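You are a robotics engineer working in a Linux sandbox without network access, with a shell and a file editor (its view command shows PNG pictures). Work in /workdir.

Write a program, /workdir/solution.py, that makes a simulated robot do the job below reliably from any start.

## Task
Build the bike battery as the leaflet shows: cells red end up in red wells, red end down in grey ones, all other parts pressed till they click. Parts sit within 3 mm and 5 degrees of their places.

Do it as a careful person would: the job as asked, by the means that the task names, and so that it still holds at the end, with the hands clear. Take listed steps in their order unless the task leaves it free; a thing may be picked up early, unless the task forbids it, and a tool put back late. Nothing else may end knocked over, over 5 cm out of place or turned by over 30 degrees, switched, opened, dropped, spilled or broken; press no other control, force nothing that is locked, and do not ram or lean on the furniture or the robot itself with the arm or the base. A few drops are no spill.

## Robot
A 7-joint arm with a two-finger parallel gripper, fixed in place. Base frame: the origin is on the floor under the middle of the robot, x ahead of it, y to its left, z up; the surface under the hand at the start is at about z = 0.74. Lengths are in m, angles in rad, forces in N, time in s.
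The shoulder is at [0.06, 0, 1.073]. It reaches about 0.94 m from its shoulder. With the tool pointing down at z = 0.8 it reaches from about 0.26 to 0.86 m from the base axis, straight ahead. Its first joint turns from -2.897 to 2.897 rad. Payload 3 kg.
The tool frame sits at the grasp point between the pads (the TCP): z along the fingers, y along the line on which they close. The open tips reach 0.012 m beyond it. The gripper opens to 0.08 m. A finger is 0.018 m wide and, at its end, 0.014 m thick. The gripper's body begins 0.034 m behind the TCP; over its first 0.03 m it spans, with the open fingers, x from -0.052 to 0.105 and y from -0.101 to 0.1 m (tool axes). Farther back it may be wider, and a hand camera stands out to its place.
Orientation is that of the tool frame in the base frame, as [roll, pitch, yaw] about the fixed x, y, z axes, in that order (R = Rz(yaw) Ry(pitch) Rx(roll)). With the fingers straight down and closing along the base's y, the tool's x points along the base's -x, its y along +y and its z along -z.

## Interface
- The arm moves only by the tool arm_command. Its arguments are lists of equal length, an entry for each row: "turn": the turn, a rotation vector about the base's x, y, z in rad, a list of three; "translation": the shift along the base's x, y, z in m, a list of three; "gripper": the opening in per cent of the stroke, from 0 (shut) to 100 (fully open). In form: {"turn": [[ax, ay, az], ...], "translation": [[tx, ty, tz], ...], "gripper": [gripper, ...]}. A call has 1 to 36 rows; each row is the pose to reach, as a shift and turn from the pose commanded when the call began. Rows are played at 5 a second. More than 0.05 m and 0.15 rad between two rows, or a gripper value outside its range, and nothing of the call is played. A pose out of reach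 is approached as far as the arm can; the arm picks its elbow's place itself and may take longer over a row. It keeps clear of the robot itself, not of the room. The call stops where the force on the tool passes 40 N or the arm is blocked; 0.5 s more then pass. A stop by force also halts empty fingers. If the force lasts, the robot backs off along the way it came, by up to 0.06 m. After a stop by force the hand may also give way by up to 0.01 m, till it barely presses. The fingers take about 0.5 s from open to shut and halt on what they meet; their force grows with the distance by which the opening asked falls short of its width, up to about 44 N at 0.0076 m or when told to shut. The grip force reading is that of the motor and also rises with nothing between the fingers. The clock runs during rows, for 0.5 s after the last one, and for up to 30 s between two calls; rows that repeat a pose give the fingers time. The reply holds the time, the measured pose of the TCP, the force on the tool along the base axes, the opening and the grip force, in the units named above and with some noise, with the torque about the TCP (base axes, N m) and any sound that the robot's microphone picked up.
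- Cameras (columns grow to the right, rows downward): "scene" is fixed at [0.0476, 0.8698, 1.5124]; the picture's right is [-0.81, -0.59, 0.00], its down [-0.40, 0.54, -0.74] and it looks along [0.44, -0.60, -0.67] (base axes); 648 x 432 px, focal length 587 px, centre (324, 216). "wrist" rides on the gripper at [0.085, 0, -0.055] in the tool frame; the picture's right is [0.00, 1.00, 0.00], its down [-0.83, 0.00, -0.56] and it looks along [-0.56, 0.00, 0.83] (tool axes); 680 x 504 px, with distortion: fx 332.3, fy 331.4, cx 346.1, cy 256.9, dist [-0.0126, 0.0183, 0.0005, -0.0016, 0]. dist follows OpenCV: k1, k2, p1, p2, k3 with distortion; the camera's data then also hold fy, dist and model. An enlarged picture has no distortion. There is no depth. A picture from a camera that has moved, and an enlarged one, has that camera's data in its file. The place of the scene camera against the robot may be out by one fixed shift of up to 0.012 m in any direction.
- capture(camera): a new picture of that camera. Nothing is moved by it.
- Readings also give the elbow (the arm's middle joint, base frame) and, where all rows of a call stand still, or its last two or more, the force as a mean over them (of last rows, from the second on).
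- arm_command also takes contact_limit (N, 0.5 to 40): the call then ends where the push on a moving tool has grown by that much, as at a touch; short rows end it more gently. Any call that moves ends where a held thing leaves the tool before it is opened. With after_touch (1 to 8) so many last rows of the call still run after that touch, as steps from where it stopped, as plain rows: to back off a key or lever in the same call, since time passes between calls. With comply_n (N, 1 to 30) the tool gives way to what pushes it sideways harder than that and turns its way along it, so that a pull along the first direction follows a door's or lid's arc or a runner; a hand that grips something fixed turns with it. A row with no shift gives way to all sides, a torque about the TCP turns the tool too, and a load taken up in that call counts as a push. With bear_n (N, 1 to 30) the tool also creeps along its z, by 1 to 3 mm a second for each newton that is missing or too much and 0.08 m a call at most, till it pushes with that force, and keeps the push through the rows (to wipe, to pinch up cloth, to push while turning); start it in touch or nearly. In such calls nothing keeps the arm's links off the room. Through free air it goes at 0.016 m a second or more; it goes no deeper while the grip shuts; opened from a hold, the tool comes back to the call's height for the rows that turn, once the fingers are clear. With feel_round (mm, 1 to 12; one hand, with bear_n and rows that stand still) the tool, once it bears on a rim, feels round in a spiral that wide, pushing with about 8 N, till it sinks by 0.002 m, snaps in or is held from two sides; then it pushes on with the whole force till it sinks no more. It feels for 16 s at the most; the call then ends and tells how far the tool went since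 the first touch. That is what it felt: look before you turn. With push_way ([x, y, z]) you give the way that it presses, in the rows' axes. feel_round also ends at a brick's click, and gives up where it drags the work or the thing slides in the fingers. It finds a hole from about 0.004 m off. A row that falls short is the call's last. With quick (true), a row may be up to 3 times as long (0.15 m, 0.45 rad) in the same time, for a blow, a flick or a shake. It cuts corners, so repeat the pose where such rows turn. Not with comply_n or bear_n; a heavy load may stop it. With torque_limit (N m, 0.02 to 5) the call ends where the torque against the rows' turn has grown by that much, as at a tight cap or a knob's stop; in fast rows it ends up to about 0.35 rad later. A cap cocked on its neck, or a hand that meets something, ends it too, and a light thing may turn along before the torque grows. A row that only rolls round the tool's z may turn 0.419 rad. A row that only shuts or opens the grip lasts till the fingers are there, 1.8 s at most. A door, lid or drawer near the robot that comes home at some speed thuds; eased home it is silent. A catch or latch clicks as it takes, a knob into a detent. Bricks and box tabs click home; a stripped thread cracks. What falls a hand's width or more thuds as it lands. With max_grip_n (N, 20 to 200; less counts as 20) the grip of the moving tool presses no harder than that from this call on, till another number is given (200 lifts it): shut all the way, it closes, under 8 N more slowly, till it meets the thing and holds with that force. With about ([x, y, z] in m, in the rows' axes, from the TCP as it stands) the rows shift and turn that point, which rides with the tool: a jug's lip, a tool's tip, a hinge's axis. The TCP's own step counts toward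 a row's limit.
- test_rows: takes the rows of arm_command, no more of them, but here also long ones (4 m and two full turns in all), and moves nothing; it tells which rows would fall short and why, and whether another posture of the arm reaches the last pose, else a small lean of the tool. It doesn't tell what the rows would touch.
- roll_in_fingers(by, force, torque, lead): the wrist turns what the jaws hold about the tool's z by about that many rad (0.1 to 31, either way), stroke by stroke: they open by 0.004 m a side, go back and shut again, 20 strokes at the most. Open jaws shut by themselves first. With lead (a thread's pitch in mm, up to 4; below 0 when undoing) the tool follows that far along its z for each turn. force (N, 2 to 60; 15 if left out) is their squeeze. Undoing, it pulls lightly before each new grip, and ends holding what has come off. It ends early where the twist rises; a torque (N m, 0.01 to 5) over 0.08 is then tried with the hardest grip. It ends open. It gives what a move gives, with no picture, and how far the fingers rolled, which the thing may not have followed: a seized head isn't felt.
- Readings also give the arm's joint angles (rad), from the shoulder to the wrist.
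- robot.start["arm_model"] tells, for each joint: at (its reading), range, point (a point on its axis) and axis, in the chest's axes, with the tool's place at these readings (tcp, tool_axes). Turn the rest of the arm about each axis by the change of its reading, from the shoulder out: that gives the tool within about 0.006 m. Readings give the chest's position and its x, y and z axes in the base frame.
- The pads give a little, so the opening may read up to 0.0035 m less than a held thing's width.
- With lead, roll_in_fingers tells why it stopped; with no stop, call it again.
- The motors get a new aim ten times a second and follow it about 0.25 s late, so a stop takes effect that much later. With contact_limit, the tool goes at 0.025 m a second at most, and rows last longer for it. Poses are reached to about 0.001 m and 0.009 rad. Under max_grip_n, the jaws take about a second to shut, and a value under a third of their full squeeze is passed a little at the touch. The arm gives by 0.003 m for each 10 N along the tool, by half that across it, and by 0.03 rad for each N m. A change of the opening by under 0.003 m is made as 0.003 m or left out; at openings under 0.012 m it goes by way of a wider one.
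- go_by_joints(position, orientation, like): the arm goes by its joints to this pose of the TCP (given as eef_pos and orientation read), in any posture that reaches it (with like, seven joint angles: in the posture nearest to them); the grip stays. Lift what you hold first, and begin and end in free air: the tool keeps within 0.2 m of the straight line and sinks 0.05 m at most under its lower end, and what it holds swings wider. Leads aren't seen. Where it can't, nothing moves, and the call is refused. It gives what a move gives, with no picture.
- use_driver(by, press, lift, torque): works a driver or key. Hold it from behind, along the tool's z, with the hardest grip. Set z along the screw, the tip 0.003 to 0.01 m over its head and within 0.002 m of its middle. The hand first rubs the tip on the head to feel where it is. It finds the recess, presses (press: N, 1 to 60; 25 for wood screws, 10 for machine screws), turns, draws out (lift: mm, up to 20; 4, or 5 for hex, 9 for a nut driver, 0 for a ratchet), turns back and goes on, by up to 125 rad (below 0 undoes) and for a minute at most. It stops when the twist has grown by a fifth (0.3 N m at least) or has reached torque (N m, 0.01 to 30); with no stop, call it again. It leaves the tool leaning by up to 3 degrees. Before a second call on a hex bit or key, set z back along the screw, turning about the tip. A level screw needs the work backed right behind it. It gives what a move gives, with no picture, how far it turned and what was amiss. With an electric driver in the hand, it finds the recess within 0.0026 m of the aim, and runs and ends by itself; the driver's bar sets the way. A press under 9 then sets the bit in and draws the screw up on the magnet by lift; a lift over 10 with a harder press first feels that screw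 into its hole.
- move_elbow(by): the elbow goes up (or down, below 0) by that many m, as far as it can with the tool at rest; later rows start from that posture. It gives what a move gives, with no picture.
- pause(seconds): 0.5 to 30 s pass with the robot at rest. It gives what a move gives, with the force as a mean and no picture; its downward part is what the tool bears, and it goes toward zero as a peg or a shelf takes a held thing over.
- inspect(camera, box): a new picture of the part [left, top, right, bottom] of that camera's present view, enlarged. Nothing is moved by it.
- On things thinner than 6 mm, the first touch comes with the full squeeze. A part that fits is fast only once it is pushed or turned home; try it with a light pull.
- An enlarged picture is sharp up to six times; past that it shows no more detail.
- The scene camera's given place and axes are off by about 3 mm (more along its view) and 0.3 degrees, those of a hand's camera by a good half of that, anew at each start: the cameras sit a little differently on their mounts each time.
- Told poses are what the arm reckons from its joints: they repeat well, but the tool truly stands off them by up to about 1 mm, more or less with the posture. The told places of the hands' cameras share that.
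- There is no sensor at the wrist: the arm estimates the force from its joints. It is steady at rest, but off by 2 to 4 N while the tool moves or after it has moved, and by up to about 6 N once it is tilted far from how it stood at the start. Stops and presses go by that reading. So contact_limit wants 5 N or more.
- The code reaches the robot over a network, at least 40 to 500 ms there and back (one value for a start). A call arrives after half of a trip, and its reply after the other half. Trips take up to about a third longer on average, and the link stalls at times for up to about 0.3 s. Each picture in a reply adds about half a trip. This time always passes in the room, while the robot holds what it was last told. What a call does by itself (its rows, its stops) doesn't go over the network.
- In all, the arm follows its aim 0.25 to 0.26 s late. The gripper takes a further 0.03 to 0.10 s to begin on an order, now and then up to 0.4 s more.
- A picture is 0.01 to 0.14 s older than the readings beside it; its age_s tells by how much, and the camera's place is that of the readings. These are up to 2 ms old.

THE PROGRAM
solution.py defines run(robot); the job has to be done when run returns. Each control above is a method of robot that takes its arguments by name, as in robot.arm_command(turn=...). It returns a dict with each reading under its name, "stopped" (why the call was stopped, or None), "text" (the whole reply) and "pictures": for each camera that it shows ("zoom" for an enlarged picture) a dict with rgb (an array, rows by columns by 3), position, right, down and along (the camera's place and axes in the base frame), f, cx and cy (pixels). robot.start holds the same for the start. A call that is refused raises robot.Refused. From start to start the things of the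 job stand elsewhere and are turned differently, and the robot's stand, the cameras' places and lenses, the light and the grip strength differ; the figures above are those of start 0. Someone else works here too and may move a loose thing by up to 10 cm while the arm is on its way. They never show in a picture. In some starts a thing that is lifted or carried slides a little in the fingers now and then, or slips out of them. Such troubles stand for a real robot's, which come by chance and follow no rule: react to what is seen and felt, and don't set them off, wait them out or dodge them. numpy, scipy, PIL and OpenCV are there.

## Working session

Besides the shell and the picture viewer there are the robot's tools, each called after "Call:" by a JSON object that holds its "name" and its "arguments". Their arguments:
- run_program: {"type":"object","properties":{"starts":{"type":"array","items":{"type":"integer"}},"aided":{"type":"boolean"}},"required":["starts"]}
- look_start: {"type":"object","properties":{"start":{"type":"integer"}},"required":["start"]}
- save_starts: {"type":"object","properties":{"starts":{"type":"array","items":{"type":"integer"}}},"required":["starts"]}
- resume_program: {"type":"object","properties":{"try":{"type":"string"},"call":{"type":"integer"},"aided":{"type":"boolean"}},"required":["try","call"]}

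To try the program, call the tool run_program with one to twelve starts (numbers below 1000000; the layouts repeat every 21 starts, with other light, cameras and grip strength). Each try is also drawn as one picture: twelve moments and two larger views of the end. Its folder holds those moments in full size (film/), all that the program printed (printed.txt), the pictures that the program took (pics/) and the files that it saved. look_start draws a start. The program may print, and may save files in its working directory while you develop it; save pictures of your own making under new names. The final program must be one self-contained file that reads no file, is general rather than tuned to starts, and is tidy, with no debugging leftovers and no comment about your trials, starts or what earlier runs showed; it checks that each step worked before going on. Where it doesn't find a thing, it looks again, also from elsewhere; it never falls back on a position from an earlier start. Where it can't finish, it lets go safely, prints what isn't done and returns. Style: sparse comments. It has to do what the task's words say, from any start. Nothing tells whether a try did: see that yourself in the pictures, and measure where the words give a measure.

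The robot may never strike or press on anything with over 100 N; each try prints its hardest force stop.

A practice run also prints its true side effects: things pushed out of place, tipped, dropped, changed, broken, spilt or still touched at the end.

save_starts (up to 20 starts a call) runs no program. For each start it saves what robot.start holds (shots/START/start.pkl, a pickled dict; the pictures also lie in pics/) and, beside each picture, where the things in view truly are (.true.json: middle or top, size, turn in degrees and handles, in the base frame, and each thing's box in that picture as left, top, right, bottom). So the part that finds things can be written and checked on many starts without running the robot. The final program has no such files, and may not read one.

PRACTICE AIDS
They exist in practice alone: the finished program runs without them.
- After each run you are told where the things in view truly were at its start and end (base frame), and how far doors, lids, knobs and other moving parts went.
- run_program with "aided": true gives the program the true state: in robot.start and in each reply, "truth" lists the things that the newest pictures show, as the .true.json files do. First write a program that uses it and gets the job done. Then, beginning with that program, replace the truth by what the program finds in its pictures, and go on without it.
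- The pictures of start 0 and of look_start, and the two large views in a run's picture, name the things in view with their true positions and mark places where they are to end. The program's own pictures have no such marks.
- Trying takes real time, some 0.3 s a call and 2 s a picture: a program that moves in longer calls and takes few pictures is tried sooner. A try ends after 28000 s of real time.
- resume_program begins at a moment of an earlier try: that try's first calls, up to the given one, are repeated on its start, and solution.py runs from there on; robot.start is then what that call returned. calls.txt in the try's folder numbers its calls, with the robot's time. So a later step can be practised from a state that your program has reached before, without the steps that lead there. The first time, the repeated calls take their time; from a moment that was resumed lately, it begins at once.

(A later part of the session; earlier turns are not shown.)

```bash
cd /workdir && cat src/05_arm.py src/06_world.py src/07_find.py
```

```text
# ---------------------------------------------------------------- moving and looking

class Arm:
    """The robot's controls, in terms of poses."""

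    def __init__(self, robot):
        self.robot = robot
        self.kin = Kinematics(robot.start)
        self.correction = np.eye(4)
        self.skews, self.learning = [], True
        self.clicks = 0
        self.gains = None
        self.lens = View(robot.start["pictures"]["wrist"])
        self.read(robot.start)
        self.aim = self.T
        self.opening = STROKE

    def read(self, reply):
        self.reply = reply
        self.T = pose(Rotation.from_euler("xyz", reply["orientation"]).as_matrix(), reply["eef_pos"])
        self.q = np.array(reply["joint angles"])
        self.width = reply["gripper_width"]
        self.force = np.array(reply.get("mean force", reply["wrist_force"]))
        self.stopped = reply["stopped"]
        self.clicks += any(sound in reply["text"].partition("heard:")[2] for sound in ("snap", "click"))

    def rows(self, poses):
        return dict(translation=[(T[:3, 3] - self.aim[:3, 3]).tolist() for T in poses],
                    turn=[turn_of(T @ inv(self.aim)).tolist() for T in poses],
                    gripper=[float(np.clip(100 * self.opening / STROKE, 0, 100))] * len(poses))

    def play(self, poses, loaded=False, **options):
        """Runs through the poses. False if the arm was stopped or fell short."""
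        while poses:
            count = 1
            while count < min(36, len(poses)) and apart(self.aim, poses[count])[1] < 2.6:
                count += 1
            chunk, poses = poses[:count], poses[count:]
            self.read(self.robot.arm_command(**self.rows(chunk), **options))
            off, turned = apart(self.T, chunk[-1])
            if self.stopped or not loaded and (off > 3 * MM or turned > 2 * DEG):
                self.aim = self.T
                return False
            self.aim = chunk[-1]
        return True

    def straight(self, T, step=0.03, hold=0, **options):
        far, turned = apart(self.aim, T)
        count = int(max(1, np.ceil(far / step), np.ceil(turned / 0.12)))
        return self.play([between(self.aim, T, (i + 1) / count) for i in range(count)] + [T] * hold, **options)

    def settle(self, T):
        """Takes out what the arm falls short of a pose by."""
        for _ in range(2):
            far, turned = apart(self.T, T)
            if far < 0.4 * MM and turned < 0.3 * DEG:
                break
            self.aim = self.T
            self.play([between(self.T, T, 0.7)])
        self.aim = self.T

    def along(self, path, step=0.04):
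        """Follows a densely sampled path, easing in and out."""
        cost = np.cumsum([0] + [max(far / step, turned / 0.13) for far, turned in map(apart, path, path[1:])])
        count = int(np.ceil(cost[-1])) + 2
        pace = np.minimum(np.minimum(np.arange(count), np.arange(count)[::-1]) + 1, 2)
        marks = np.interp(np.cumsum(pace) / pace.sum() * cost[-1], cost, np.arange(len(path)))
        first = np.minimum(marks.astype(int), len(path) - 2)
        return self.play([between(path[i], path[i + 1], m - i) for i, m in zip(first, marks)])

    def by_joints(self, T, q):
        try:
            self.read(self.robot.go_by_joints(position=T[:3, 3].tolist(), like=q.tolist(),
                                              orientation=Rotation.from_matrix(T[:3, :3]).as_euler("xyz").tolist()))
        except self.robot.Refused:
            return False
        far, turned = apart(self.T, T)
        there = far < 3 * MM and turned < 2 * DEG
        self.aim = T if there else self.T
        return there and not self.stopped

    def set_opening(self, opening, rows=2):
        self.opening = opening
        return self.play([self.aim] * rows, loaded=True)

    def view(self, picture):
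        """The camera's given pose differs from the tool's reading by a fixed skew, which is taken out."""
        if self.gains is None:
            self.gains = balance(picture["rgb"])
        view = View(picture, self.gains)
        if self.learning:
            seat = self.T @ MOUNT
            self.skews.append(np.r_[seat[:3, 3] - view.given[:3, 3], turn_of(seat @ inv(view.given))])
        view.width = self.width
        return self.corrected(view)

    def corrected(self, view):
        view.told = nudged(view.given, np.mean(self.skews, 0))
        view.T, view.hand = view.told @ self.correction, view.told @ inv(MOUNT)
        view.hidden = [(finger_solids(view.width), view.hand)]
        return view

    def capture(self):
        return self.view(self.robot.capture(camera="wrist")["pictures"]["wrist"])

    def camera(self, T):
        """The view that the wrist camera would have with the tool at T, without its picture."""
        view = copy.copy(self.lens)
        view.T = T @ MOUNT @ self.correction
        view.hidden = [(finger_solids(self.width), T)]
        return view

    def zoom(self, points, border=0.015):
        """An enlarged picture of the given points and a border round them."""
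        camera = self.camera(self.T)
        pixels = camera.project(points)
        low, high = pixels.min(0), pixels.max(0)
        room = high - low + 2 * border * camera.f[0] / max(camera.depth(points).mean(), 0.05)
        half = np.clip((room / camera.size).max(), 0.2, 1) * camera.size / 2
        middle = np.clip((low + high) / 2, half, camera.size - half)
        box = np.clip(np.r_[middle - half, middle + half].round(), 0, np.tile(camera.size, 2))
        return self.view(self.robot.inspect(camera="wrist", box=[int(b) for b in box])["pictures"]["zoom"])


class Room:
    """What stands on the table, and ways for the arm between it."""

    def __init__(self, arm):
        self.arm, self.kin = arm, arm.kin
        self.table = 0.74
        self.things = []
        self.walls = []
        self.held = None
        self.in_hand = np.eye(4)

    def set_top(self, corners):
        """Takes the table's outline, and spreads points over it."""
        self.edges = ConvexHull(corners[:, :2]).equations
        low, high = corners.min(0), corners.max(0)
        grid = np.array(list(itertools.product(np.arange(low[0], high[0], 0.025), np.arange(low[1], high[1], 0.025), [self.table])))
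        self.surface = grid[(self.inland(grid) > 0.02) & (np.linalg.norm(grid - self.kin.shoulder, axis=1) < 0.85)]

    def inland(self, points):
        """How far points lie from the table's edge."""
        return -(points[..., :2] @ self.edges[:, :2].T + self.edges[:, 2]).max(-1)

    def obstacles(self, but=()):
        return Boxes.join([t.boxes() for t in self.things if t is not self.held and t not in but] + self.walls)

    def gaps(self, boxes, poses, obstacles, table=True):
        """The free room round the boxes at each of the poses."""
        placed = boxes.at(poses)
        gaps = placed.gaps(obstacles)
        if table:
            gaps = np.minimum(gaps, placed.lowest() - placed.margin - self.table)
        return gaps.reshape(-1, len(boxes.middle)).min(1)

    def arm_gaps(self, q, obstacles, fingers):
        forearm, wrist, tool = self.kin.frames(q)
        gaps = np.minimum(self.gaps(FOREARM, forearm, obstacles), self.gaps(WRIST, wrist, obstacles))
        return gaps if fingers is None else np.minimum(gaps, self.gaps(Boxes.join([PALM, fingers]), tool, obstacles))

    def load(self):
        """The fingers and what they hold."""
        arm = self.arm
        if self.held is None:
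            return finger_boxes(min(arm.width, arm.opening), max(arm.width, arm.opening))
        return Boxes.join([finger_boxes(arm.width), self.held.kind.boxes.at(self.in_hand)])

    def raised(self, q, up, back):
        T = self.kin.frames(q)[2, 0]
        inward = unit((self.kin.shoulder - T[:3, 3]) * (1, 1, 0))
        return q if up == back == 0 else self.kin.solve(shift(up * Z + back * inward) @ T, q)

    def headroom(self, tool):
        """How far the hand and its load are above the height of any loose thing."""
        tops = [t.boxes().highest().max() for t in self.things if t.kind in GRIPS and not t.placed and t is not self.held]
        return Boxes.join([PALM, self.load()]).at(tool).lowest().min() - max(tops + [self.table + 0.06]) - 0.018

    def route(self, goal):
        """Postures to pass on the way to a goal posture: the lowest way that keeps well clear of everything."""
        start, obstacles, load = self.arm.q, self.obstacles(), self.load()
        heights = [self.headroom(T) for T in self.kin.frames([start, goal])[2]]
        ends = np.clip(self.arm_gaps([start, goal], obstacles, load), -1, 0.025) - 0.002
        best, best_gap = None, -1
        for level, back in ((0, 0), (0.025, 0), (0.05, 0), (0.05, 0.04), (0.1, 0), (0.1, 0.06), (0.18, 0.06), (0.1, 0.14), (0.25, 0.14)):
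            stops = [self.raised(q, max(0, level - z), back) for q, z in zip((start, goal), heights)]
            if stops[0] is None or stops[1] is None:
                continue
            stops = [start] + stops + [goal]
            path = self.through(stops, 0.04)
            places = self.kin.frames(path)[2, :, :3, 3]
            wanted = np.min([np.full(len(path), 0.023)]
                            + [e + 0.15 * np.linalg.norm(places - places[k], axis=1) for e, k in zip(ends, (0, -1))], 0)
            gap = min((self.arm_gaps(path, obstacles, load) - wanted).min(),
                      self.headroom(self.kin.frames(self.through(stops[1:3], 0.08))[2]) + 0.008)
            if gap >= 0:
                return stops
            if gap > best_gap:
                best, best_gap = stops, gap
        return best if best_gap > -0.012 else None

    @staticmethod
    def through(stops, step):
        legs = [np.linspace(a, b, int(np.abs(b - a).max() / step) + 2)[1:] for a, b in zip(stops, stops[1:])]
        return np.vstack([stops[0]] + legs)

    def travel(self, T, q=None):
        arm = self.arm
        q = self.kin.solve(T) if q is None else q
        for attempt in range(3):
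            stops = None if q is None else self.route(q)
            if stops is None:
                raise Trouble("no clear way to a pose")
            path = list(self.kin.frames(self.through(stops, 0.02))[2])
            path[0] = arm.aim
            if attempt == 0:
                there = arm.along(path)
            else:
                there = all(arm.by_joints(self.kin.frames(s)[2, 0], s) for s in stops[1:])
            if arm.stopped:
                raise Trouble(f"the arm was stopped on its way ({arm.stopped})")
            if there:
                swing = np.abs(arm.q - q)[3:].max()
                if swing < 0.25 or arm.by_joints(T, q):
                    return
        raise Trouble("the arm did not reach a pose")

    def viewpoint(self, eye, target, down):
        """A tool pose and posture from which the camera looks from near the eye at the target."""
        obstacles, load = self.obstacles(), self.load()
        inward = unit((self.kin.shoulder - eye) * (1, 1, 0))
        for back in np.arange(0, 0.4, 0.04):
            found = []
            for roll in np.arange(-180, 180, 15) * DEG:
                at = eye + back * inward * (1 if np.hypot(*eye[:2]) > 0.45 else -1)
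                T = frame(down, target - at, at) @ turn(Z * roll) @ inv(MOUNT)
                q = self.kin.solve(T)
                if q is not None and T[2, 2] < -0.4 and self.arm_gaps(q, obstacles, load)[0] > 0.025:
                    found.append((self.kin.strain(q) + 0.5 * roll ** 2, T, q))
            found = [f for f in found if f[0] < 2]
            if found:
                return min(found, key=lambda f: f[0])[1:]
        raise Trouble("no place to look from")


# ---------------------------------------------------------------- finding things

FLAT = (0.02, 0.02, 0, 0, 0, 0.3)
LOOSE = (0.02, 0.02, 0.01, 0.2, 0.2, 0.3)


class Hull:
    """A grid over the table that tells how well each place shows a colour in the views that see it."""
    STEP = 3 * MM

    def __init__(self, views, origin, low, high, least=2):
        self.views, self.origin = views, origin @ shift(low)
        self.shape = (np.ceil((np.array(high) - low) / self.STEP).astype(int) + 1)[::-1]
        self.least = least
        self.look_past(())
        self.top = cv2.erode(self.table(), np.ones((7, 7), np.uint8))

    def look_past(self, others):
        self.seen = [self.spread(view, view.free(others)) for view in self.views]
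        count = np.sum(self.seen, 0, dtype=np.float32)
        self.share = np.where(count >= self.least, 1 / (255 * np.maximum(count, 1)), 0).astype(np.float32)
        self.volumes = {}

    def spread(self, view, image):
        P = view.K @ (inv(view.T) @ self.origin)[:3] * (self.STEP, self.STEP, self.STEP, 1)
        layers = np.array([cv2.warpPerspective(image, np.c_[P[:, :2], P[:, 2] * k + P[:, 3]], self.shape[:0:-1].tolist(),
                                               flags=cv2.INTER_LINEAR | cv2.WARP_INVERSE_MAP) for k in range(self.shape[0])])
        return layers * (np.add.outer(P[2, 1] * np.arange(self.shape[1]), P[2, 0] * np.arange(self.shape[2])) + P[2, 3] > 0.05)

    def of(self, colour):
        if colour not in self.volumes:
            total = np.zeros(self.shape, np.uint16)
            for view, seen in zip(self.views, self.seen):
                total += self.spread(view, view.score(colour)) * seen
            self.volumes[colour] = total * self.share
        return self.volumes[colour]

    def mean(self, colour, places, points):
        """The mean score of the points, set down at each of the places (x, y in grid steps)."""
        steps = np.round(points / self.STEP).astype(int)
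        steps = steps[steps[:, 2] < self.shape[0]]
        x, y = (np.clip(places[:, k, None] + steps[:, k], 0, self.shape[2 - k] - 1) for k in (0, 1))
        return self.of(colour)[np.maximum(steps[:, 2], 0), y, x].mean(1)

    def table(self):
        """The table top as a mask, with all that stands on it."""
        bare = cv2.morphologyEx((self.of("table")[0] > 0.6).astype(np.uint8), cv2.MORPH_OPEN, np.ones((9, 9), np.uint8))
        outlines = cv2.findContours(bare, cv2.RETR_EXTERNAL, cv2.CHAIN_APPROX_SIMPLE)[0]
        large = [o for o in outlines if cv2.contourArea(o) * self.STEP ** 2 > 0.02]
        return cv2.fillConvexPoly(0 * bare, cv2.convexHull(np.vstack(large)), 1) if large else 0 * bare + 1

    def search(self, kind, limit):
        """Likely poses of a kind of thing, the best first, with their scores."""
        grain = kind.grain
        stride = int(round(grain / self.STEP))
        main = next(iter(kind.marks))
        found = [np.zeros((0, 5))]
        for number, rest in enumerate(kind.rests):
            corners = apply(rest, kind.points)
            low, high = (int(max(z, 0) / self.STEP + 0.5) for z in (corners[:, 2].min(), corners[:, 2].max()))
            top = cv2.dilate(self.of(main)[low:high + 1].max(0), np.ones((2 * stride + 1,) * 2, np.uint8)) * self.top
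            places = np.argwhere(top[::stride, ::stride] > 0.45)[:, ::-1] * stride
            inner, outer = rim(corners, grain)
            count = 1 if kind.round and abs(rest[2, 2]) > 0.99 else int(2 * np.pi * kind.radius / (1.6 * grain)) + 1
            for yaw in np.arange(count) * 2 * np.pi / count:
                R = turn(Z * yaw)
                score = 0.4 * self.mean(main, places, apply(R, inner)) - 0.6 * self.mean(main, places, apply(R, outer))
                good = score > 0
                at, score = places[good], score[good]
                for colour in set(kind.marks) - set(PLAIN):
                    score += (0.6 if colour == main else 0.4) * self.mean(colour, at, apply(R @ rest, kind.marks[colour]))
                found.append(np.c_[score, at, 0 * score + yaw, 0 * score + number][score > limit])
        found = np.vstack(found)
        found = found[np.argsort(-found[:, 0])]
        while len(found):
            score, x, y, yaw, number = found[0]
            yield score, self.origin @ shift(x * self.STEP, y * self.STEP, 0) @ turn(Z * yaw) @ kind.rests[int(number)]
            close = np.hypot(found[:, 1] - x, found[:, 2] - y) * self.STEP < 0.45 * kind.radius
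            found = found[~(close & (found[:, 4] == number) & (np.cos(found[:, 3] - yaw) > 0.5))]


def rim(corners, grain):
    """Points just inside and just outside a thing's outline as seen from above."""
    ring = corners[cv2.convexHull((corners[:, :2] / MM).astype(np.float32), returnPoints=False)[:, 0]]
    ring[:, 2] = [corners[np.linalg.norm(corners[:, :2] - p[:2], axis=1) < MM, 2].mean() for p in ring]
    ring = np.vstack([ring, ring[0]])
    ends = np.r_[0, np.cumsum(np.linalg.norm(np.diff(ring[:, :2], axis=0), axis=1))]
    at = (np.arange(28) + 0.5) / 28 * ends[-1]
    points = np.stack([np.interp(at, ends, c) for c in ring.T], 1)
    side = np.diff(ring, axis=0)[np.searchsorted(ends, at) - 1]
    out = np.c_[side[:, 1], -side[:, 0], 0 * at] / np.linalg.norm(side[:, :2], axis=1)[:, None]
    return points - out * grain * 0.8, points + out * grain * 1.6


def likeness(views, kind, T, others=()):
    """How well the views show a thing's colours where it is taken to be; nan if none of them sees it."""
    scores = []
    for view in views:
        for colour, marks in kind.marks.items():
            points = apply(T, marks)
            pixels = view.project(points)
            seen = view.inside(pixels, 1) & ~covered(view, points, others)
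            eye = apply(inv(T), view.T[:3, 3])
            entries = np.array([solid.cuts(eye, marks, 0) for solid in kind.solids])
            seen &= np.array([solid.colour == colour for solid in kind.solids])[entries.argmin(0)]
            if not seen.any():
                continue
            shown = view.at(pixels[seen])
            if colour == "metal":
                ring = apply(T, kind.middle) + 1.4 * kind.radius * np.array([heading(a) for a in np.arange(0, 6.2, 0.2)])
                ground = np.median(view.at(view.project(ring)), 0)
                contrast = np.abs(shown - ground).max(1) + np.abs(np.ptp(shown - ground, axis=1))
                scores += list(ramp(contrast / ground.max(), 0.1, 0.3))
            else:
                scores += list(colour_score(shown, colour))
    return np.mean(scores) if len(scores) >= 8 else np.nan


def shapes(things, near, but=None):
    """The things round a place that may hide it."""
    return [(t.kind.solids, t.T) for t in things if t is not but and np.linalg.norm(t.middle() - near) < t.kind.radius + 0.15]


def judged(views, kind, T, others):
    """A pose fitted to the views, with how well it agrees with them."""
    reaches = np.geomspace(2 * kind.grain, 2 * MM, 5)
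    T, share = fit(views, kind.solids, T, FLAT, reaches, others)
    merit = share * np.nan_to_num(likeness(views, kind, T, others))
    if kind in FURNITURE:
        return merit, T
    leaning, share = fit(views, kind.solids, T, LOOSE, reaches[[1, 2, 3, 4, 4]], others)
    return max((merit, T), (0.8 * share * np.nan_to_num(likeness(views, kind, leaning, others)), leaning), key=lambda r: r[0])


def quarter_turns(kind, T):
    """The thing lying flat with its body in the same place, facing each of the four ways."""
    body, rest = kind.solids[0].middle, kind.rests[0 if kind is FUSE else int(abs(T[2, 2]) < 0.7) * (1 if T[2, 0] < 0 else 2)]
    yaw = np.arctan2(-T[0, 1], T[1, 1]) if abs(T[2, 1]) < 0.7 else np.arctan2(-T[0, 0], T[1, 0])
    turned = [pose((turn(Z * (yaw + a * DEG)) @ rest)[:3, :3]) for a in (0, 90, 180, 270)]
    return [shift(apply(T, body)) @ R @ shift(-body) for R in turned]


def levelled(thing, table, things):
    """Sets a thing square on what it stands on, if it is nearly so."""
    up = thing.T[2, :3]
    axis = thing.T[:3, np.abs(up).argmax()] * np.sign(up[np.abs(up).argmax()])
    if thing.kind.round and abs(up[2]) < 0.5:
        axis = unit(Z - thing.T[:3, 2] * up[2])
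    middle, floor = thing.middle(), table
    for other in things:
        if abs(up[2]) > 0.9 and (thing.kind, other.kind) in SOCKETS and other.boxes().distance(middle[None] * (1, 1, 0) + table * Z).min() < MM:
            floor += SOCKETS[thing.kind, other.kind] * MM
    T = shift(middle) @ turn(np.cross(axis, Z)) @ shift(-middle) @ thing.T
    drop = apply(T, thing.kind.points)[:, 2].min() - floor
    thing.level = axis[2] > np.cos(8 * DEG) and abs(drop) < (8 if floor > table else 5) * MM
    if thing.level:
        thing.T = shift(0, 0, -drop) @ T
    return thing


def locate(hull, kind, count, known):
    """Up to so many things of a kind, apart from the known things."""
    guesses = list(itertools.islice(hull.search(kind, 0.3), 40 * count + 20))
    for stand in (t for t in known if kind is BOARD and t.kind is STAND):
        seats = [stand.T @ shift(x * MM, 0, 8 * MM) for x in (-31.5, 31.5)]
        guesses.insert(0, (9, max(seats, key=lambda T: np.nan_to_num(likeness(hull.views, kind, T)))))
    things = []
    for _ in range(count + 5):
        obstacles = Boxes.join(t.boxes() for t in known + things if (kind, t.kind) not in SOCKETS)
        guesses = [g for g in guesses if kind.boxes.at(g[1]).gaps(obstacles).min() > -0.004 - kind.grain]
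        if not guesses or len(things) == count:
            break
        top, middle = guesses[0][0], apply(guesses[0][1], kind.middle)
        near = [np.linalg.norm(apply(T, kind.middle) - middle) < 0.5 * kind.radius for _, T in guesses]
        rivals = [T for (score, T), n in zip(guesses, near) if n and score > top - 0.16][:8]
        guesses = [g for g, n in zip(guesses, near) if not n]
        others = shapes(known + things, middle)
        merit, T = max((judged(hull.views, kind, T, others) for T in rivals), key=lambda r: r[0])
        if kind in (COVER, FUSE):
            merit, T = max([(merit, T)] + [judged(hull.views, kind, t, others) for t in quarter_turns(kind, T)], key=lambda r: r[0])
        if merit > (0.1 if top == 9 else 0.2):
            things.append(Thing(kind, T))
        LOG.append((kind.name, top, len(rivals), merit, T))
    return things


LOG = []


def find_case(view, table):
    """The case, by the chequer of its red wells."""
    centre = view.on_level([view.c], table)[0]
    hull = Hull([view], shift(centre), (-0.5, -0.5, 0.033), (0.5, 0.5, 0.033), 1)
    red = cv2.blur(hull.of("red")[0], (7, 7))
    best = []
    for yaw in np.arange(0, 360, 6) * DEG:
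        R = turn(Z * yaw)
        at = [np.roll(red, -np.round(apply(R, np.array([x, y, 0]) * MM)[:2] / hull.STEP).astype(int), (1, 0)) for x, y, _ in WELLS]
        reds = np.array([a for a, w in zip(at, WELLS) if w[2]])
        score = reds.min(0) + reds.mean(0) - 2 * np.mean([a for a, w in zip(at, WELLS) if not w[2]], 0)
        j, i = np.unravel_index(score.argmax(), score.shape)
        best.append((score[j, i], hull.origin @ shift(i * hull.STEP, j * hull.STEP, -0.033) @ R))
    score, T = max(best, key=lambda b: b[0])
    if score < 0.4:
        return None
    T, share = fit([view], CASE.solids, T, (0.02, 0.02, 0, 0, 0, 0.2), np.array([7, 5, 3, 3, 2]) * MM)
    return T if share > 0.35 else None


def calibrate(views, T):
    """Fits the camera's seat on the hand and the case's pose together."""
    correction, total = np.eye(4), np.zeros(12)
    slack = np.array([0.02, 0.02, 0.02, 0, 0, 0.1] + [0.003] * 3 + [0.005] * 3)
    share = 0
    for solids, reach in [(CASE.solids, r * MM) for r in (7, 5, 4, 3)] + [(RIMS, r * MM) for r in (3, 2.5, 2, 2)]:
        seen = [(v, m) for v in views for m in [measure(v, solids, T, (), reach)] if m]

        def misses(x):
            moved, seat = nudged(T, x[:6]), nudged(correction, x[6:])
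            return np.concatenate([((v.project(apply(moved, m[0]), v.told @ seat) * m[1]).sum(1) - m[2]) * m[4] for v, m in seen])

        weights = np.concatenate([m[3] for _, m in seen])
        x, left = solve(misses, weights, slack, total, reach / 3)
        T, correction, total = nudged(T, x[:6]), nudged(correction, x[6:]), total + x
        for view in views:
            view.T = view.told @ correction
        share = np.mean((weights > 0.2) & (np.abs(left) < 0.8 * MM))
    return T, correction, share
```

```bash
cd /workdir && cat src/08_plan.py
```

```text
# ---------------------------------------------------------------- planning grips

class Grip:
    """The tool's pose in a thing's axes. `fits` tells whether the thing can be put in its place with it."""

    def __init__(self, T, width, cost=0.0, fits=True):
        self.T, self.width, self.cost, self.fits = T, width, cost, fits


def grips_at(point, back, close, lean, width, cost, fits=True, aside=0.0):
    """Both ways round of a grip whose hand leans from `back` about the closing line; the point is in mm."""
    side = np.cross(close, back) * np.sign(lean)
    z = -(back * np.cos(lean * DEG) + side * abs(np.sin(lean * DEG)))
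    return [Grip(frame(s * close, z, (point + aside * side) * MM), width * MM, cost, fits) for s in (1, -1)]


def tip_reach(lean):
    """How far, in mm, the fingertips reach beyond the TCP in a direction that far from their own."""
    s, c = abs(np.sin(lean * DEG)), abs(np.cos(lean * DEG))
    return max(7.5 * s + 12 * c, 9.5 * (s + c))


def rough_grips(point, closings):
    """Grips from all round, good for laying a thing down elsewhere."""
    return [g for close, width in closings for angle in np.arange(0, 360, 22.5) * DEG for away in (1, 6, 9.5, 12)
            for back in [apply(turn(close * angle), np.roll(close, 1))]
            for g in grips_at(point + away * back, back, close, 0, width, 2 + away / 20, False)]


def make_grips():
    leans = np.arange(-90, 91, 15)
    slight = leans[np.abs(leans) <= 45]
    cell = [g for end in (Z, -Z) for lean in (0, 10, 20, 30, 38, 45, 60, 75, 90) for depth, aside in ((7, 0), (14, 0), (12, 6.5), (22, 6.5), (32, 6.5))
            if lean >= 45 or not aside
            for g in grips_at(end * (32.5 - depth), end, Y, lean, 18, lean / 60 + aside / 20 + abs(depth - 12) / 50, True, aside)]
    cell += [g for lean in (-30, -15, 0, 15, 30) for g in grips_at(X * 6.5, X, Z, lean, 65, 2, False)]
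    bridge = [g for lean in slight for close, width, cost in ((Y, 12, 0), (X, 18, 0.6))
              for g in grips_at(Z * (11.4 + tip_reach(lean)), Z, close, lean, width, cost + abs(lean) / 30, True,
                                5 * abs(np.sin(lean * DEG)))]
    bridge += rough_grips(Z * 5, ((X, 24.4), (Y, 62.4))) + rough_grips(Z * 11.5, ((Z, 23.1),))
    board = [g for lean in slight for height in (48, 54) for g in grips_at(Z * height, Z, Y, lean, 50, abs(lean) / 30 + height / 30)]
    board += [g for lean in (45, 60, 75) for s in (1, -1) for g in grips_at(Z * 45, Z, Y, s * lean, 50, 4, True, 10.4)]
    board += [g for lean in slight for g in grips_at(Z * 48, Z, X, lean, 10, 3 + abs(lean) / 30)]
    fuse = [g for lean in leans for g in grips_at(Z * 15, Z, Y, lean, 29.2, abs(lean) / 90)]
    fuse += [g for lean in (45, 50, 55, 60, 67, 75, 90) for s in (1, -1) for height in (16, 20.5)
             for g in grips_at(Z * height, Z, Y, s * lean, 29.2, lean / 90 + height / 10 - 1, True, 10.8)]
    fuse += rough_grips(Z * 10.5, ((X, 9), (Y, 29.2))) + rough_grips(Z * 4.25, ((Z, 33.5),))
    cap = [g for lean in np.r_[0:30:7.5, 30:61:15] for extra in (4, 6.5)
           for g in grips_at(Z * (extra + tip_reach(lean)), Z, Y, lean, 19.9, lean / 40 + extra / 10, True, 4 * np.sin(lean * DEG))]
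    cap += rough_grips(Z * 8.8, ((Y, 19.9), (Z, 17.6)))
    cover = [g for lean in (-15, 0, 15) for g in grips_at(Z * (91.3 + tip_reach(lean)), Z, X, lean, 11.5, abs(lean) / 15)]
    cover += [g for lean in leans for aside in (0, 4, 7)
              for g in grips_at(Z * (91.3 + tip_reach(lean)), Z, Y, lean, 70, 1 + aside / 10, False, aside)]
    cover += [g for end in (-1, 1) for lean in (-55, -45, -30, 30, 45, 55) for aside in (-8, 0, 8)
              for g in grips_at(np.array([0, end * 82, 4]), -Z, Y, lean, 3, 2, False, aside)]
    found = {CELL: cell, BRIDGE: bridge, BOARD: board, FUSE: fuse, CAP: cap, COVER: cover}
    body = {COVER: Boxes.spanning((-36, -33, -83, 83, 0, 90), (33, 36, -83, 83, 0, 90), (-36, 36, -83, 83, 87, 90))}
    return {kind: [g for g in grips if PALM.at(g.T).gaps(kind.boxes).min() > 0
                   and (kind not in body or finger_boxes(g.width, g.width + 0.016).at(g.T).gaps(body[kind]).min() > 0)]
            for kind, grips in found.items()}


GRIPS = make_grips()
DRAGS = [g for along in (-45, 0, 45) for angle in np.arange(0, 360, 30) * DEG for lean in (0, 20, 40)
         for close in [np.array([0, np.cos(angle), np.sin(angle)])] for up in (X, -X)
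         for g in grips_at(up * (37 + tip_reach(lean)) + Y * along + Z * 45, up, close, lean, 34, lean / 40 + abs(along) / 30, False)]
PRESSES = {kind: [g for lean, aside in ((0, 0), (15, -4), (-15, -4), (30, -0.5), (-30, -0.5))
                  for g in grips_at(Z * (kind.points[:, 2].max() / MM + tip_reach(lean)), Z, Y, lean, 0, abs(lean) / 15, True, aside)]
           for kind in GRIPS}
ASKEW = {BRIDGE: (12, 24), FUSE: (12,)}
SIDES = ((0.008, 0.0), (0.005, 0.1), (0.003, 0.4), (0.0017, 1.0))
BACK = 0.045
HOP = 3


def twins(kind, T):
    """The poses in which a thing looks the same as in T."""
    if kind.round:
        if abs(T[2, 2]) < 0.97:
            T = frame(np.cross(Z, T[:3, 2]), T[:3, 2], T[:3, 3])
        return np.array([T @ turn(Z * a * DEG) for a in range(0, 360, 15)])
    return np.array([T] if kind is COVER else [T, T @ turn(Z * np.pi)])


def costs(holds):
    return np.array([h.cost for h in holds])


def tightness(gaps, ample):
    return np.where(gaps > 0, ramp(gaps, ample, 0) ** 2, np.inf)


class Hold:
    """A grip on a thing at a pose, with the arm's posture and the opening that there is room for."""

    def __init__(self, cost, grip=None, T=None, q=None, opening=None):
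        self.cost, self.grip, self.T, self.q, self.opening = cost, grip, T, q, opening
        self.home = False

    @property
    def tool(self):
        return self.T @ self.grip.T


class Planner:
    def __init__(self, room):
        self.room, self.kin = room, room.kin

    def holds(self, poses, grips, but=(), lift=0.05, sides=SIDES):
        """For each grip the best hold on a thing that is at one of the poses."""
        room, best = self.room, [Hold(np.inf)] * len(grips)
        obstacles = room.obstacles(but)
        obstacles = obstacles.some(obstacles.distance(poses[:, :3, 3]).min(0) < 0.45)
        tools = (poses[:, None] @ np.array([g.T for g in grips])).reshape(-1, 4, 4)
        width = np.tile([g.width for g in grips], len(poses))
        cost = np.where(tools[:, 2, 2] < 0.05, 0.6 * (1 + tools[:, 2, 2]), np.inf)
        opening = np.zeros(len(tools))
        cost[np.isfinite(cost)] += tightness(room.gaps(PALM, tools[np.isfinite(cost)], obstacles), 0.012)
        for w in np.unique(width):
            left = np.flatnonzero(np.isfinite(cost) & (width == w))
            left = left[room.gaps(finger_boxes(w), tools[left], Boxes.spanning()) > 0]
            extra = np.full(len(tools), np.inf)
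            for side, price in sides:
                wide = min(w + 2 * side, STROKE)
                left = left[extra[left] > price]
                gaps = [room.gaps(finger_boxes(w, wide), tools[left] @ shift(0, 0, -k), obstacles, False) for k in (0, 0.02)]
                offer = price + tightness(np.min(gaps, 0), 0.003)
                better = offer < extra[left]
                extra[left[better]], opening[left[better]] = offer[better], wide
            cost[width == w] += extra[width == w]
        left = np.flatnonzero(np.isfinite(cost))
        q = np.full((len(tools), 7), np.nan)
        q[left] = self.kin.solve_all(tools[left])
        left = left[np.isfinite(q[left, 0])]
        cost[left] += self.kin.strain(q[left]) + tightness(room.arm_gaps(q[left], obstacles, None), 0.02)
        left = left[np.isfinite(cost[left])]
        for moved in (tools[left] @ shift(0, 0, -BACK), shift(0, 0, lift / 2) @ tools[left], shift(0, 0, lift) @ tools[left]):
            cost[left] += np.where(room.gaps(PALM, moved, obstacles) > 0, 0, np.inf)
        for k in sorted(left, key=lambda k: cost[k]):
            number = k % len(grips)
            if np.isfinite(cost[k]) and best[number].grip is None:
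                beside = [self.kin.solve(T, q[k]) for T in (tools[k] @ shift(0, 0, -BACK), shift(0, 0, lift) @ tools[k])]
                if all(b is not None and np.abs(b - q[k]).max() < 0.7 for b in beside):
                    best[number] = Hold(cost[k], grips[number], poses[k // len(grips)], q[k], opening[k])
        return best

    def picks(self, thing, but=()):
        """Holds on a thing where it is. A small thing may be taken askew: the fingers turn it as they close."""
        kind, grips = thing.kind, GRIPS[thing.kind]
        best = self.holds(twins(kind, thing.T), grips, [thing, *but])
        for angle in ASKEW.get(kind, ()) if thing.level else ():
            turned = [shift(thing.middle()) @ turn(Z * a * DEG) @ shift(-thing.middle()) @ thing.T for a in (angle, -angle)]
            others = self.holds(np.vstack([twins(kind, T) for T in turned]), grips, [thing, *but], sides=SIDES[:1])
            for hold in (h for h in others if h.grip):
                hold.cost += 1 + angle / 12 if hold.grip.width < 0.04 else np.inf
            best = [min(pair, key=lambda h: h.cost) for pair in zip(best, others)]
        return best

    def homes(self, thing, place, grips, but=()):
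        holds = self.holds(twins(thing.kind, place.T), grips, [thing, *but], place.lift)
        for hold in holds:
            hold.home = True
        return [h if g.fits else Hold(np.inf) for h, g in zip(holds, grips)]

    def spots(self, thing, rest, count):
        """Poses on free parts of the table in easy reach; the flat fuse may also lie on the empty tray."""
        room, kind = self.room, thing.kind
        poses = np.array([shift(p) for p in room.surface]) @ rest
        footprint = kind.boxes.at(poses)
        free = footprint.gaps(room.obstacles([thing]), 0.11).reshape(len(poses), -1).min(1)
        inside = room.inland(room.surface[:, None] + apply(rest, kind.points[::7]) * (1, 1, 0)).min(1)
        reach = np.linalg.norm((room.surface - self.kin.shoulder)[:, :2], axis=1)
        merit = (free + 2 * np.minimum(inside, 0.05) - 0.6 * np.maximum(np.abs(reach - 0.55) - 0.09, 0)
                 - 0.03 * np.linalg.norm(room.surface - thing.middle(), axis=1))
        merit[(free < 0.012) | (inside < 0.015)] = -np.inf
        found = []
        while len(found) < count and np.isfinite(merit.max()):
            found.append(poses[merit.argmax()])
            merit[np.linalg.norm(room.surface - room.surface[merit.argmax()], axis=1) < 0.15] = -np.inf
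        if kind is FUSE:
            found += [shift(apply(t.T, np.array([0, y, 0.024]))) @ rest for t in room.things if t.kind is TRAY for y in (-0.07, 0.07)]
        return found

    def rests(self, thing, grips):
        """The holds at each of the ways in which the thing can be laid down."""
        kind = thing.kind
        return [self.holds(twins(kind, T), grips, [thing]) for rest in kind.stable
                for yaw in ([0] if kind.round and abs(rest[2, 2]) > 0.99 else range(0, 360, 30))
                for T in self.spots(thing, turn(Z * yaw * DEG) @ rest, 2)]

    def move(self, thing, place, held=None, park=False):
        """The next move towards a place: its cost, a hold on the thing where it is and one where it goes."""
        grips = GRIPS[thing.kind] + ([held] if held else [])
        price = np.array([g.cost for g in grips])
        here = [Hold(0 if g is held else np.inf) for g in grips] if held else self.picks(thing)
        best = np.inf, None, None
        if not np.isfinite(costs(here).min()):
            return best
        there = self.homes(thing, place, grips)
        home = costs(there) + price
        if not park:
            k = (costs(here) + home).argmin()
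            best = costs(here)[k] + home[k], here[k], there[k]
        rests = self.rests(thing, grips) if best[0] > 2 * HOP and (park or np.isfinite(home.min())) else []
        if rests:
            stop = np.array([costs(r) for r in rests])
            left = np.minimum((stop + home).min(1), 20 if park else np.inf)
            for _ in range(2):
                left = np.minimum(left, (stop + price + (stop + left[:, None]).min(0)).min(1) + HOP)
            total = costs(here) + price + stop + left[:, None] + HOP
            r, k = np.unravel_index(total.argmin(), total.shape)
            if total[r, k] < best[0]:
                best = total[r, k], here[k], rests[r][k]
        return best

    def aside(self, thing, grip):
        """A hold that sets a held thing down anywhere: on one of its faces if that can be done, else as it is held."""
        holds = [r[0] for r in self.rests(thing, [grip])]
        if not np.isfinite(costs(holds).min(initial=np.inf)):
            R = pose((self.room.arm.T @ inv(grip.T))[:3, :3])
            fingers = finger_boxes(grip.width).at(R @ grip.T).lowest().min() - apply(R, thing.kind.points)[:, 2].min()
            holds = [self.holds(T[None], [grip], [thing])[0] for yaw in range(0, 360, 45)
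                     for T in self.spots(thing, thing.kind.resting(turn(Z * yaw * DEG) @ R, max(0, 0.002 - fingers)), 3)]
        return min(holds + [Hold(np.inf)], key=lambda h: h.cost)

    def blockers(self, thing, place):
        """The fewest loose things that must go before a thing can be taken and put in its place."""
        def possible(gone):
            return np.isfinite(costs(self.picks(thing, gone)).min() + costs(self.homes(thing, place, GRIPS[thing.kind], gone)).min())

        def distance(other):
            return other.boxes().distance(np.array([thing.middle(), place.T[:3, 3]])).min()

        gone = sorted((t for t in self.room.things if t.kind in GRIPS and not t.placed and t is not thing and distance(t) < 0.3),
                      key=distance, reverse=True)
        if not possible(gone):
            return []
        for other in list(gone):
            if possible([t for t in gone if t is not other]):
                gone.remove(other)
        return gone

    def drag(self, thing):
        """Holds at both ends of a short slide over the table that brings the lying cover to where it can be taken."""
        room, middle = self.room, thing.middle()
        grips = [g for g in DRAGS if (thing.T @ g.T)[2, 2] < 0]
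        here = self.holds(thing.T[None], grips, [thing], sides=SIDES[-1:])
        obstacles = room.obstacles([thing])
        least = min(thing.boxes().gaps(obstacles).min(), 0.006) - 0.001
        slides = [(far + 0.05 * abs(angle), shift(middle + far * heading(way)) @ turn(Z * angle) @ shift(-middle) @ thing.T)
                  for far in (0.02, 0.04, 0.07, 0.1, 0.14) for way in np.arange(0, 360, 30) * DEG
                  for angle in np.array([0, -20, 20, -40, 40]) * DEG]
        best = np.inf, None, None
        for length, T in sorted(slides, key=lambda s: s[0]):
            path = [between(thing.T, T, k) for k in np.linspace(0.2, 1, 5)]
            if 30 * length > best[0] or thing.kind.boxes.at(path).gaps(obstacles).min() < least:
                continue
            ease = np.sort(costs(self.holds(T[None], GRIPS[thing.kind], [thing])) + [g.cost for g in GRIPS[thing.kind]])[1]
            if 30 * length + ease < best[0] and room.inland(apply(T, thing.kind.points)).min() > 0.01:
                there = self.holds(T[None], grips, [thing], sides=SIDES[-1:])
                total = costs(here) + costs(there) + [g.cost for g in grips] + 30 * length + ease
                if total.min() < best[0]:
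                    best = total.min(), here[total.argmin()], there[total.argmin()]
        return best
```

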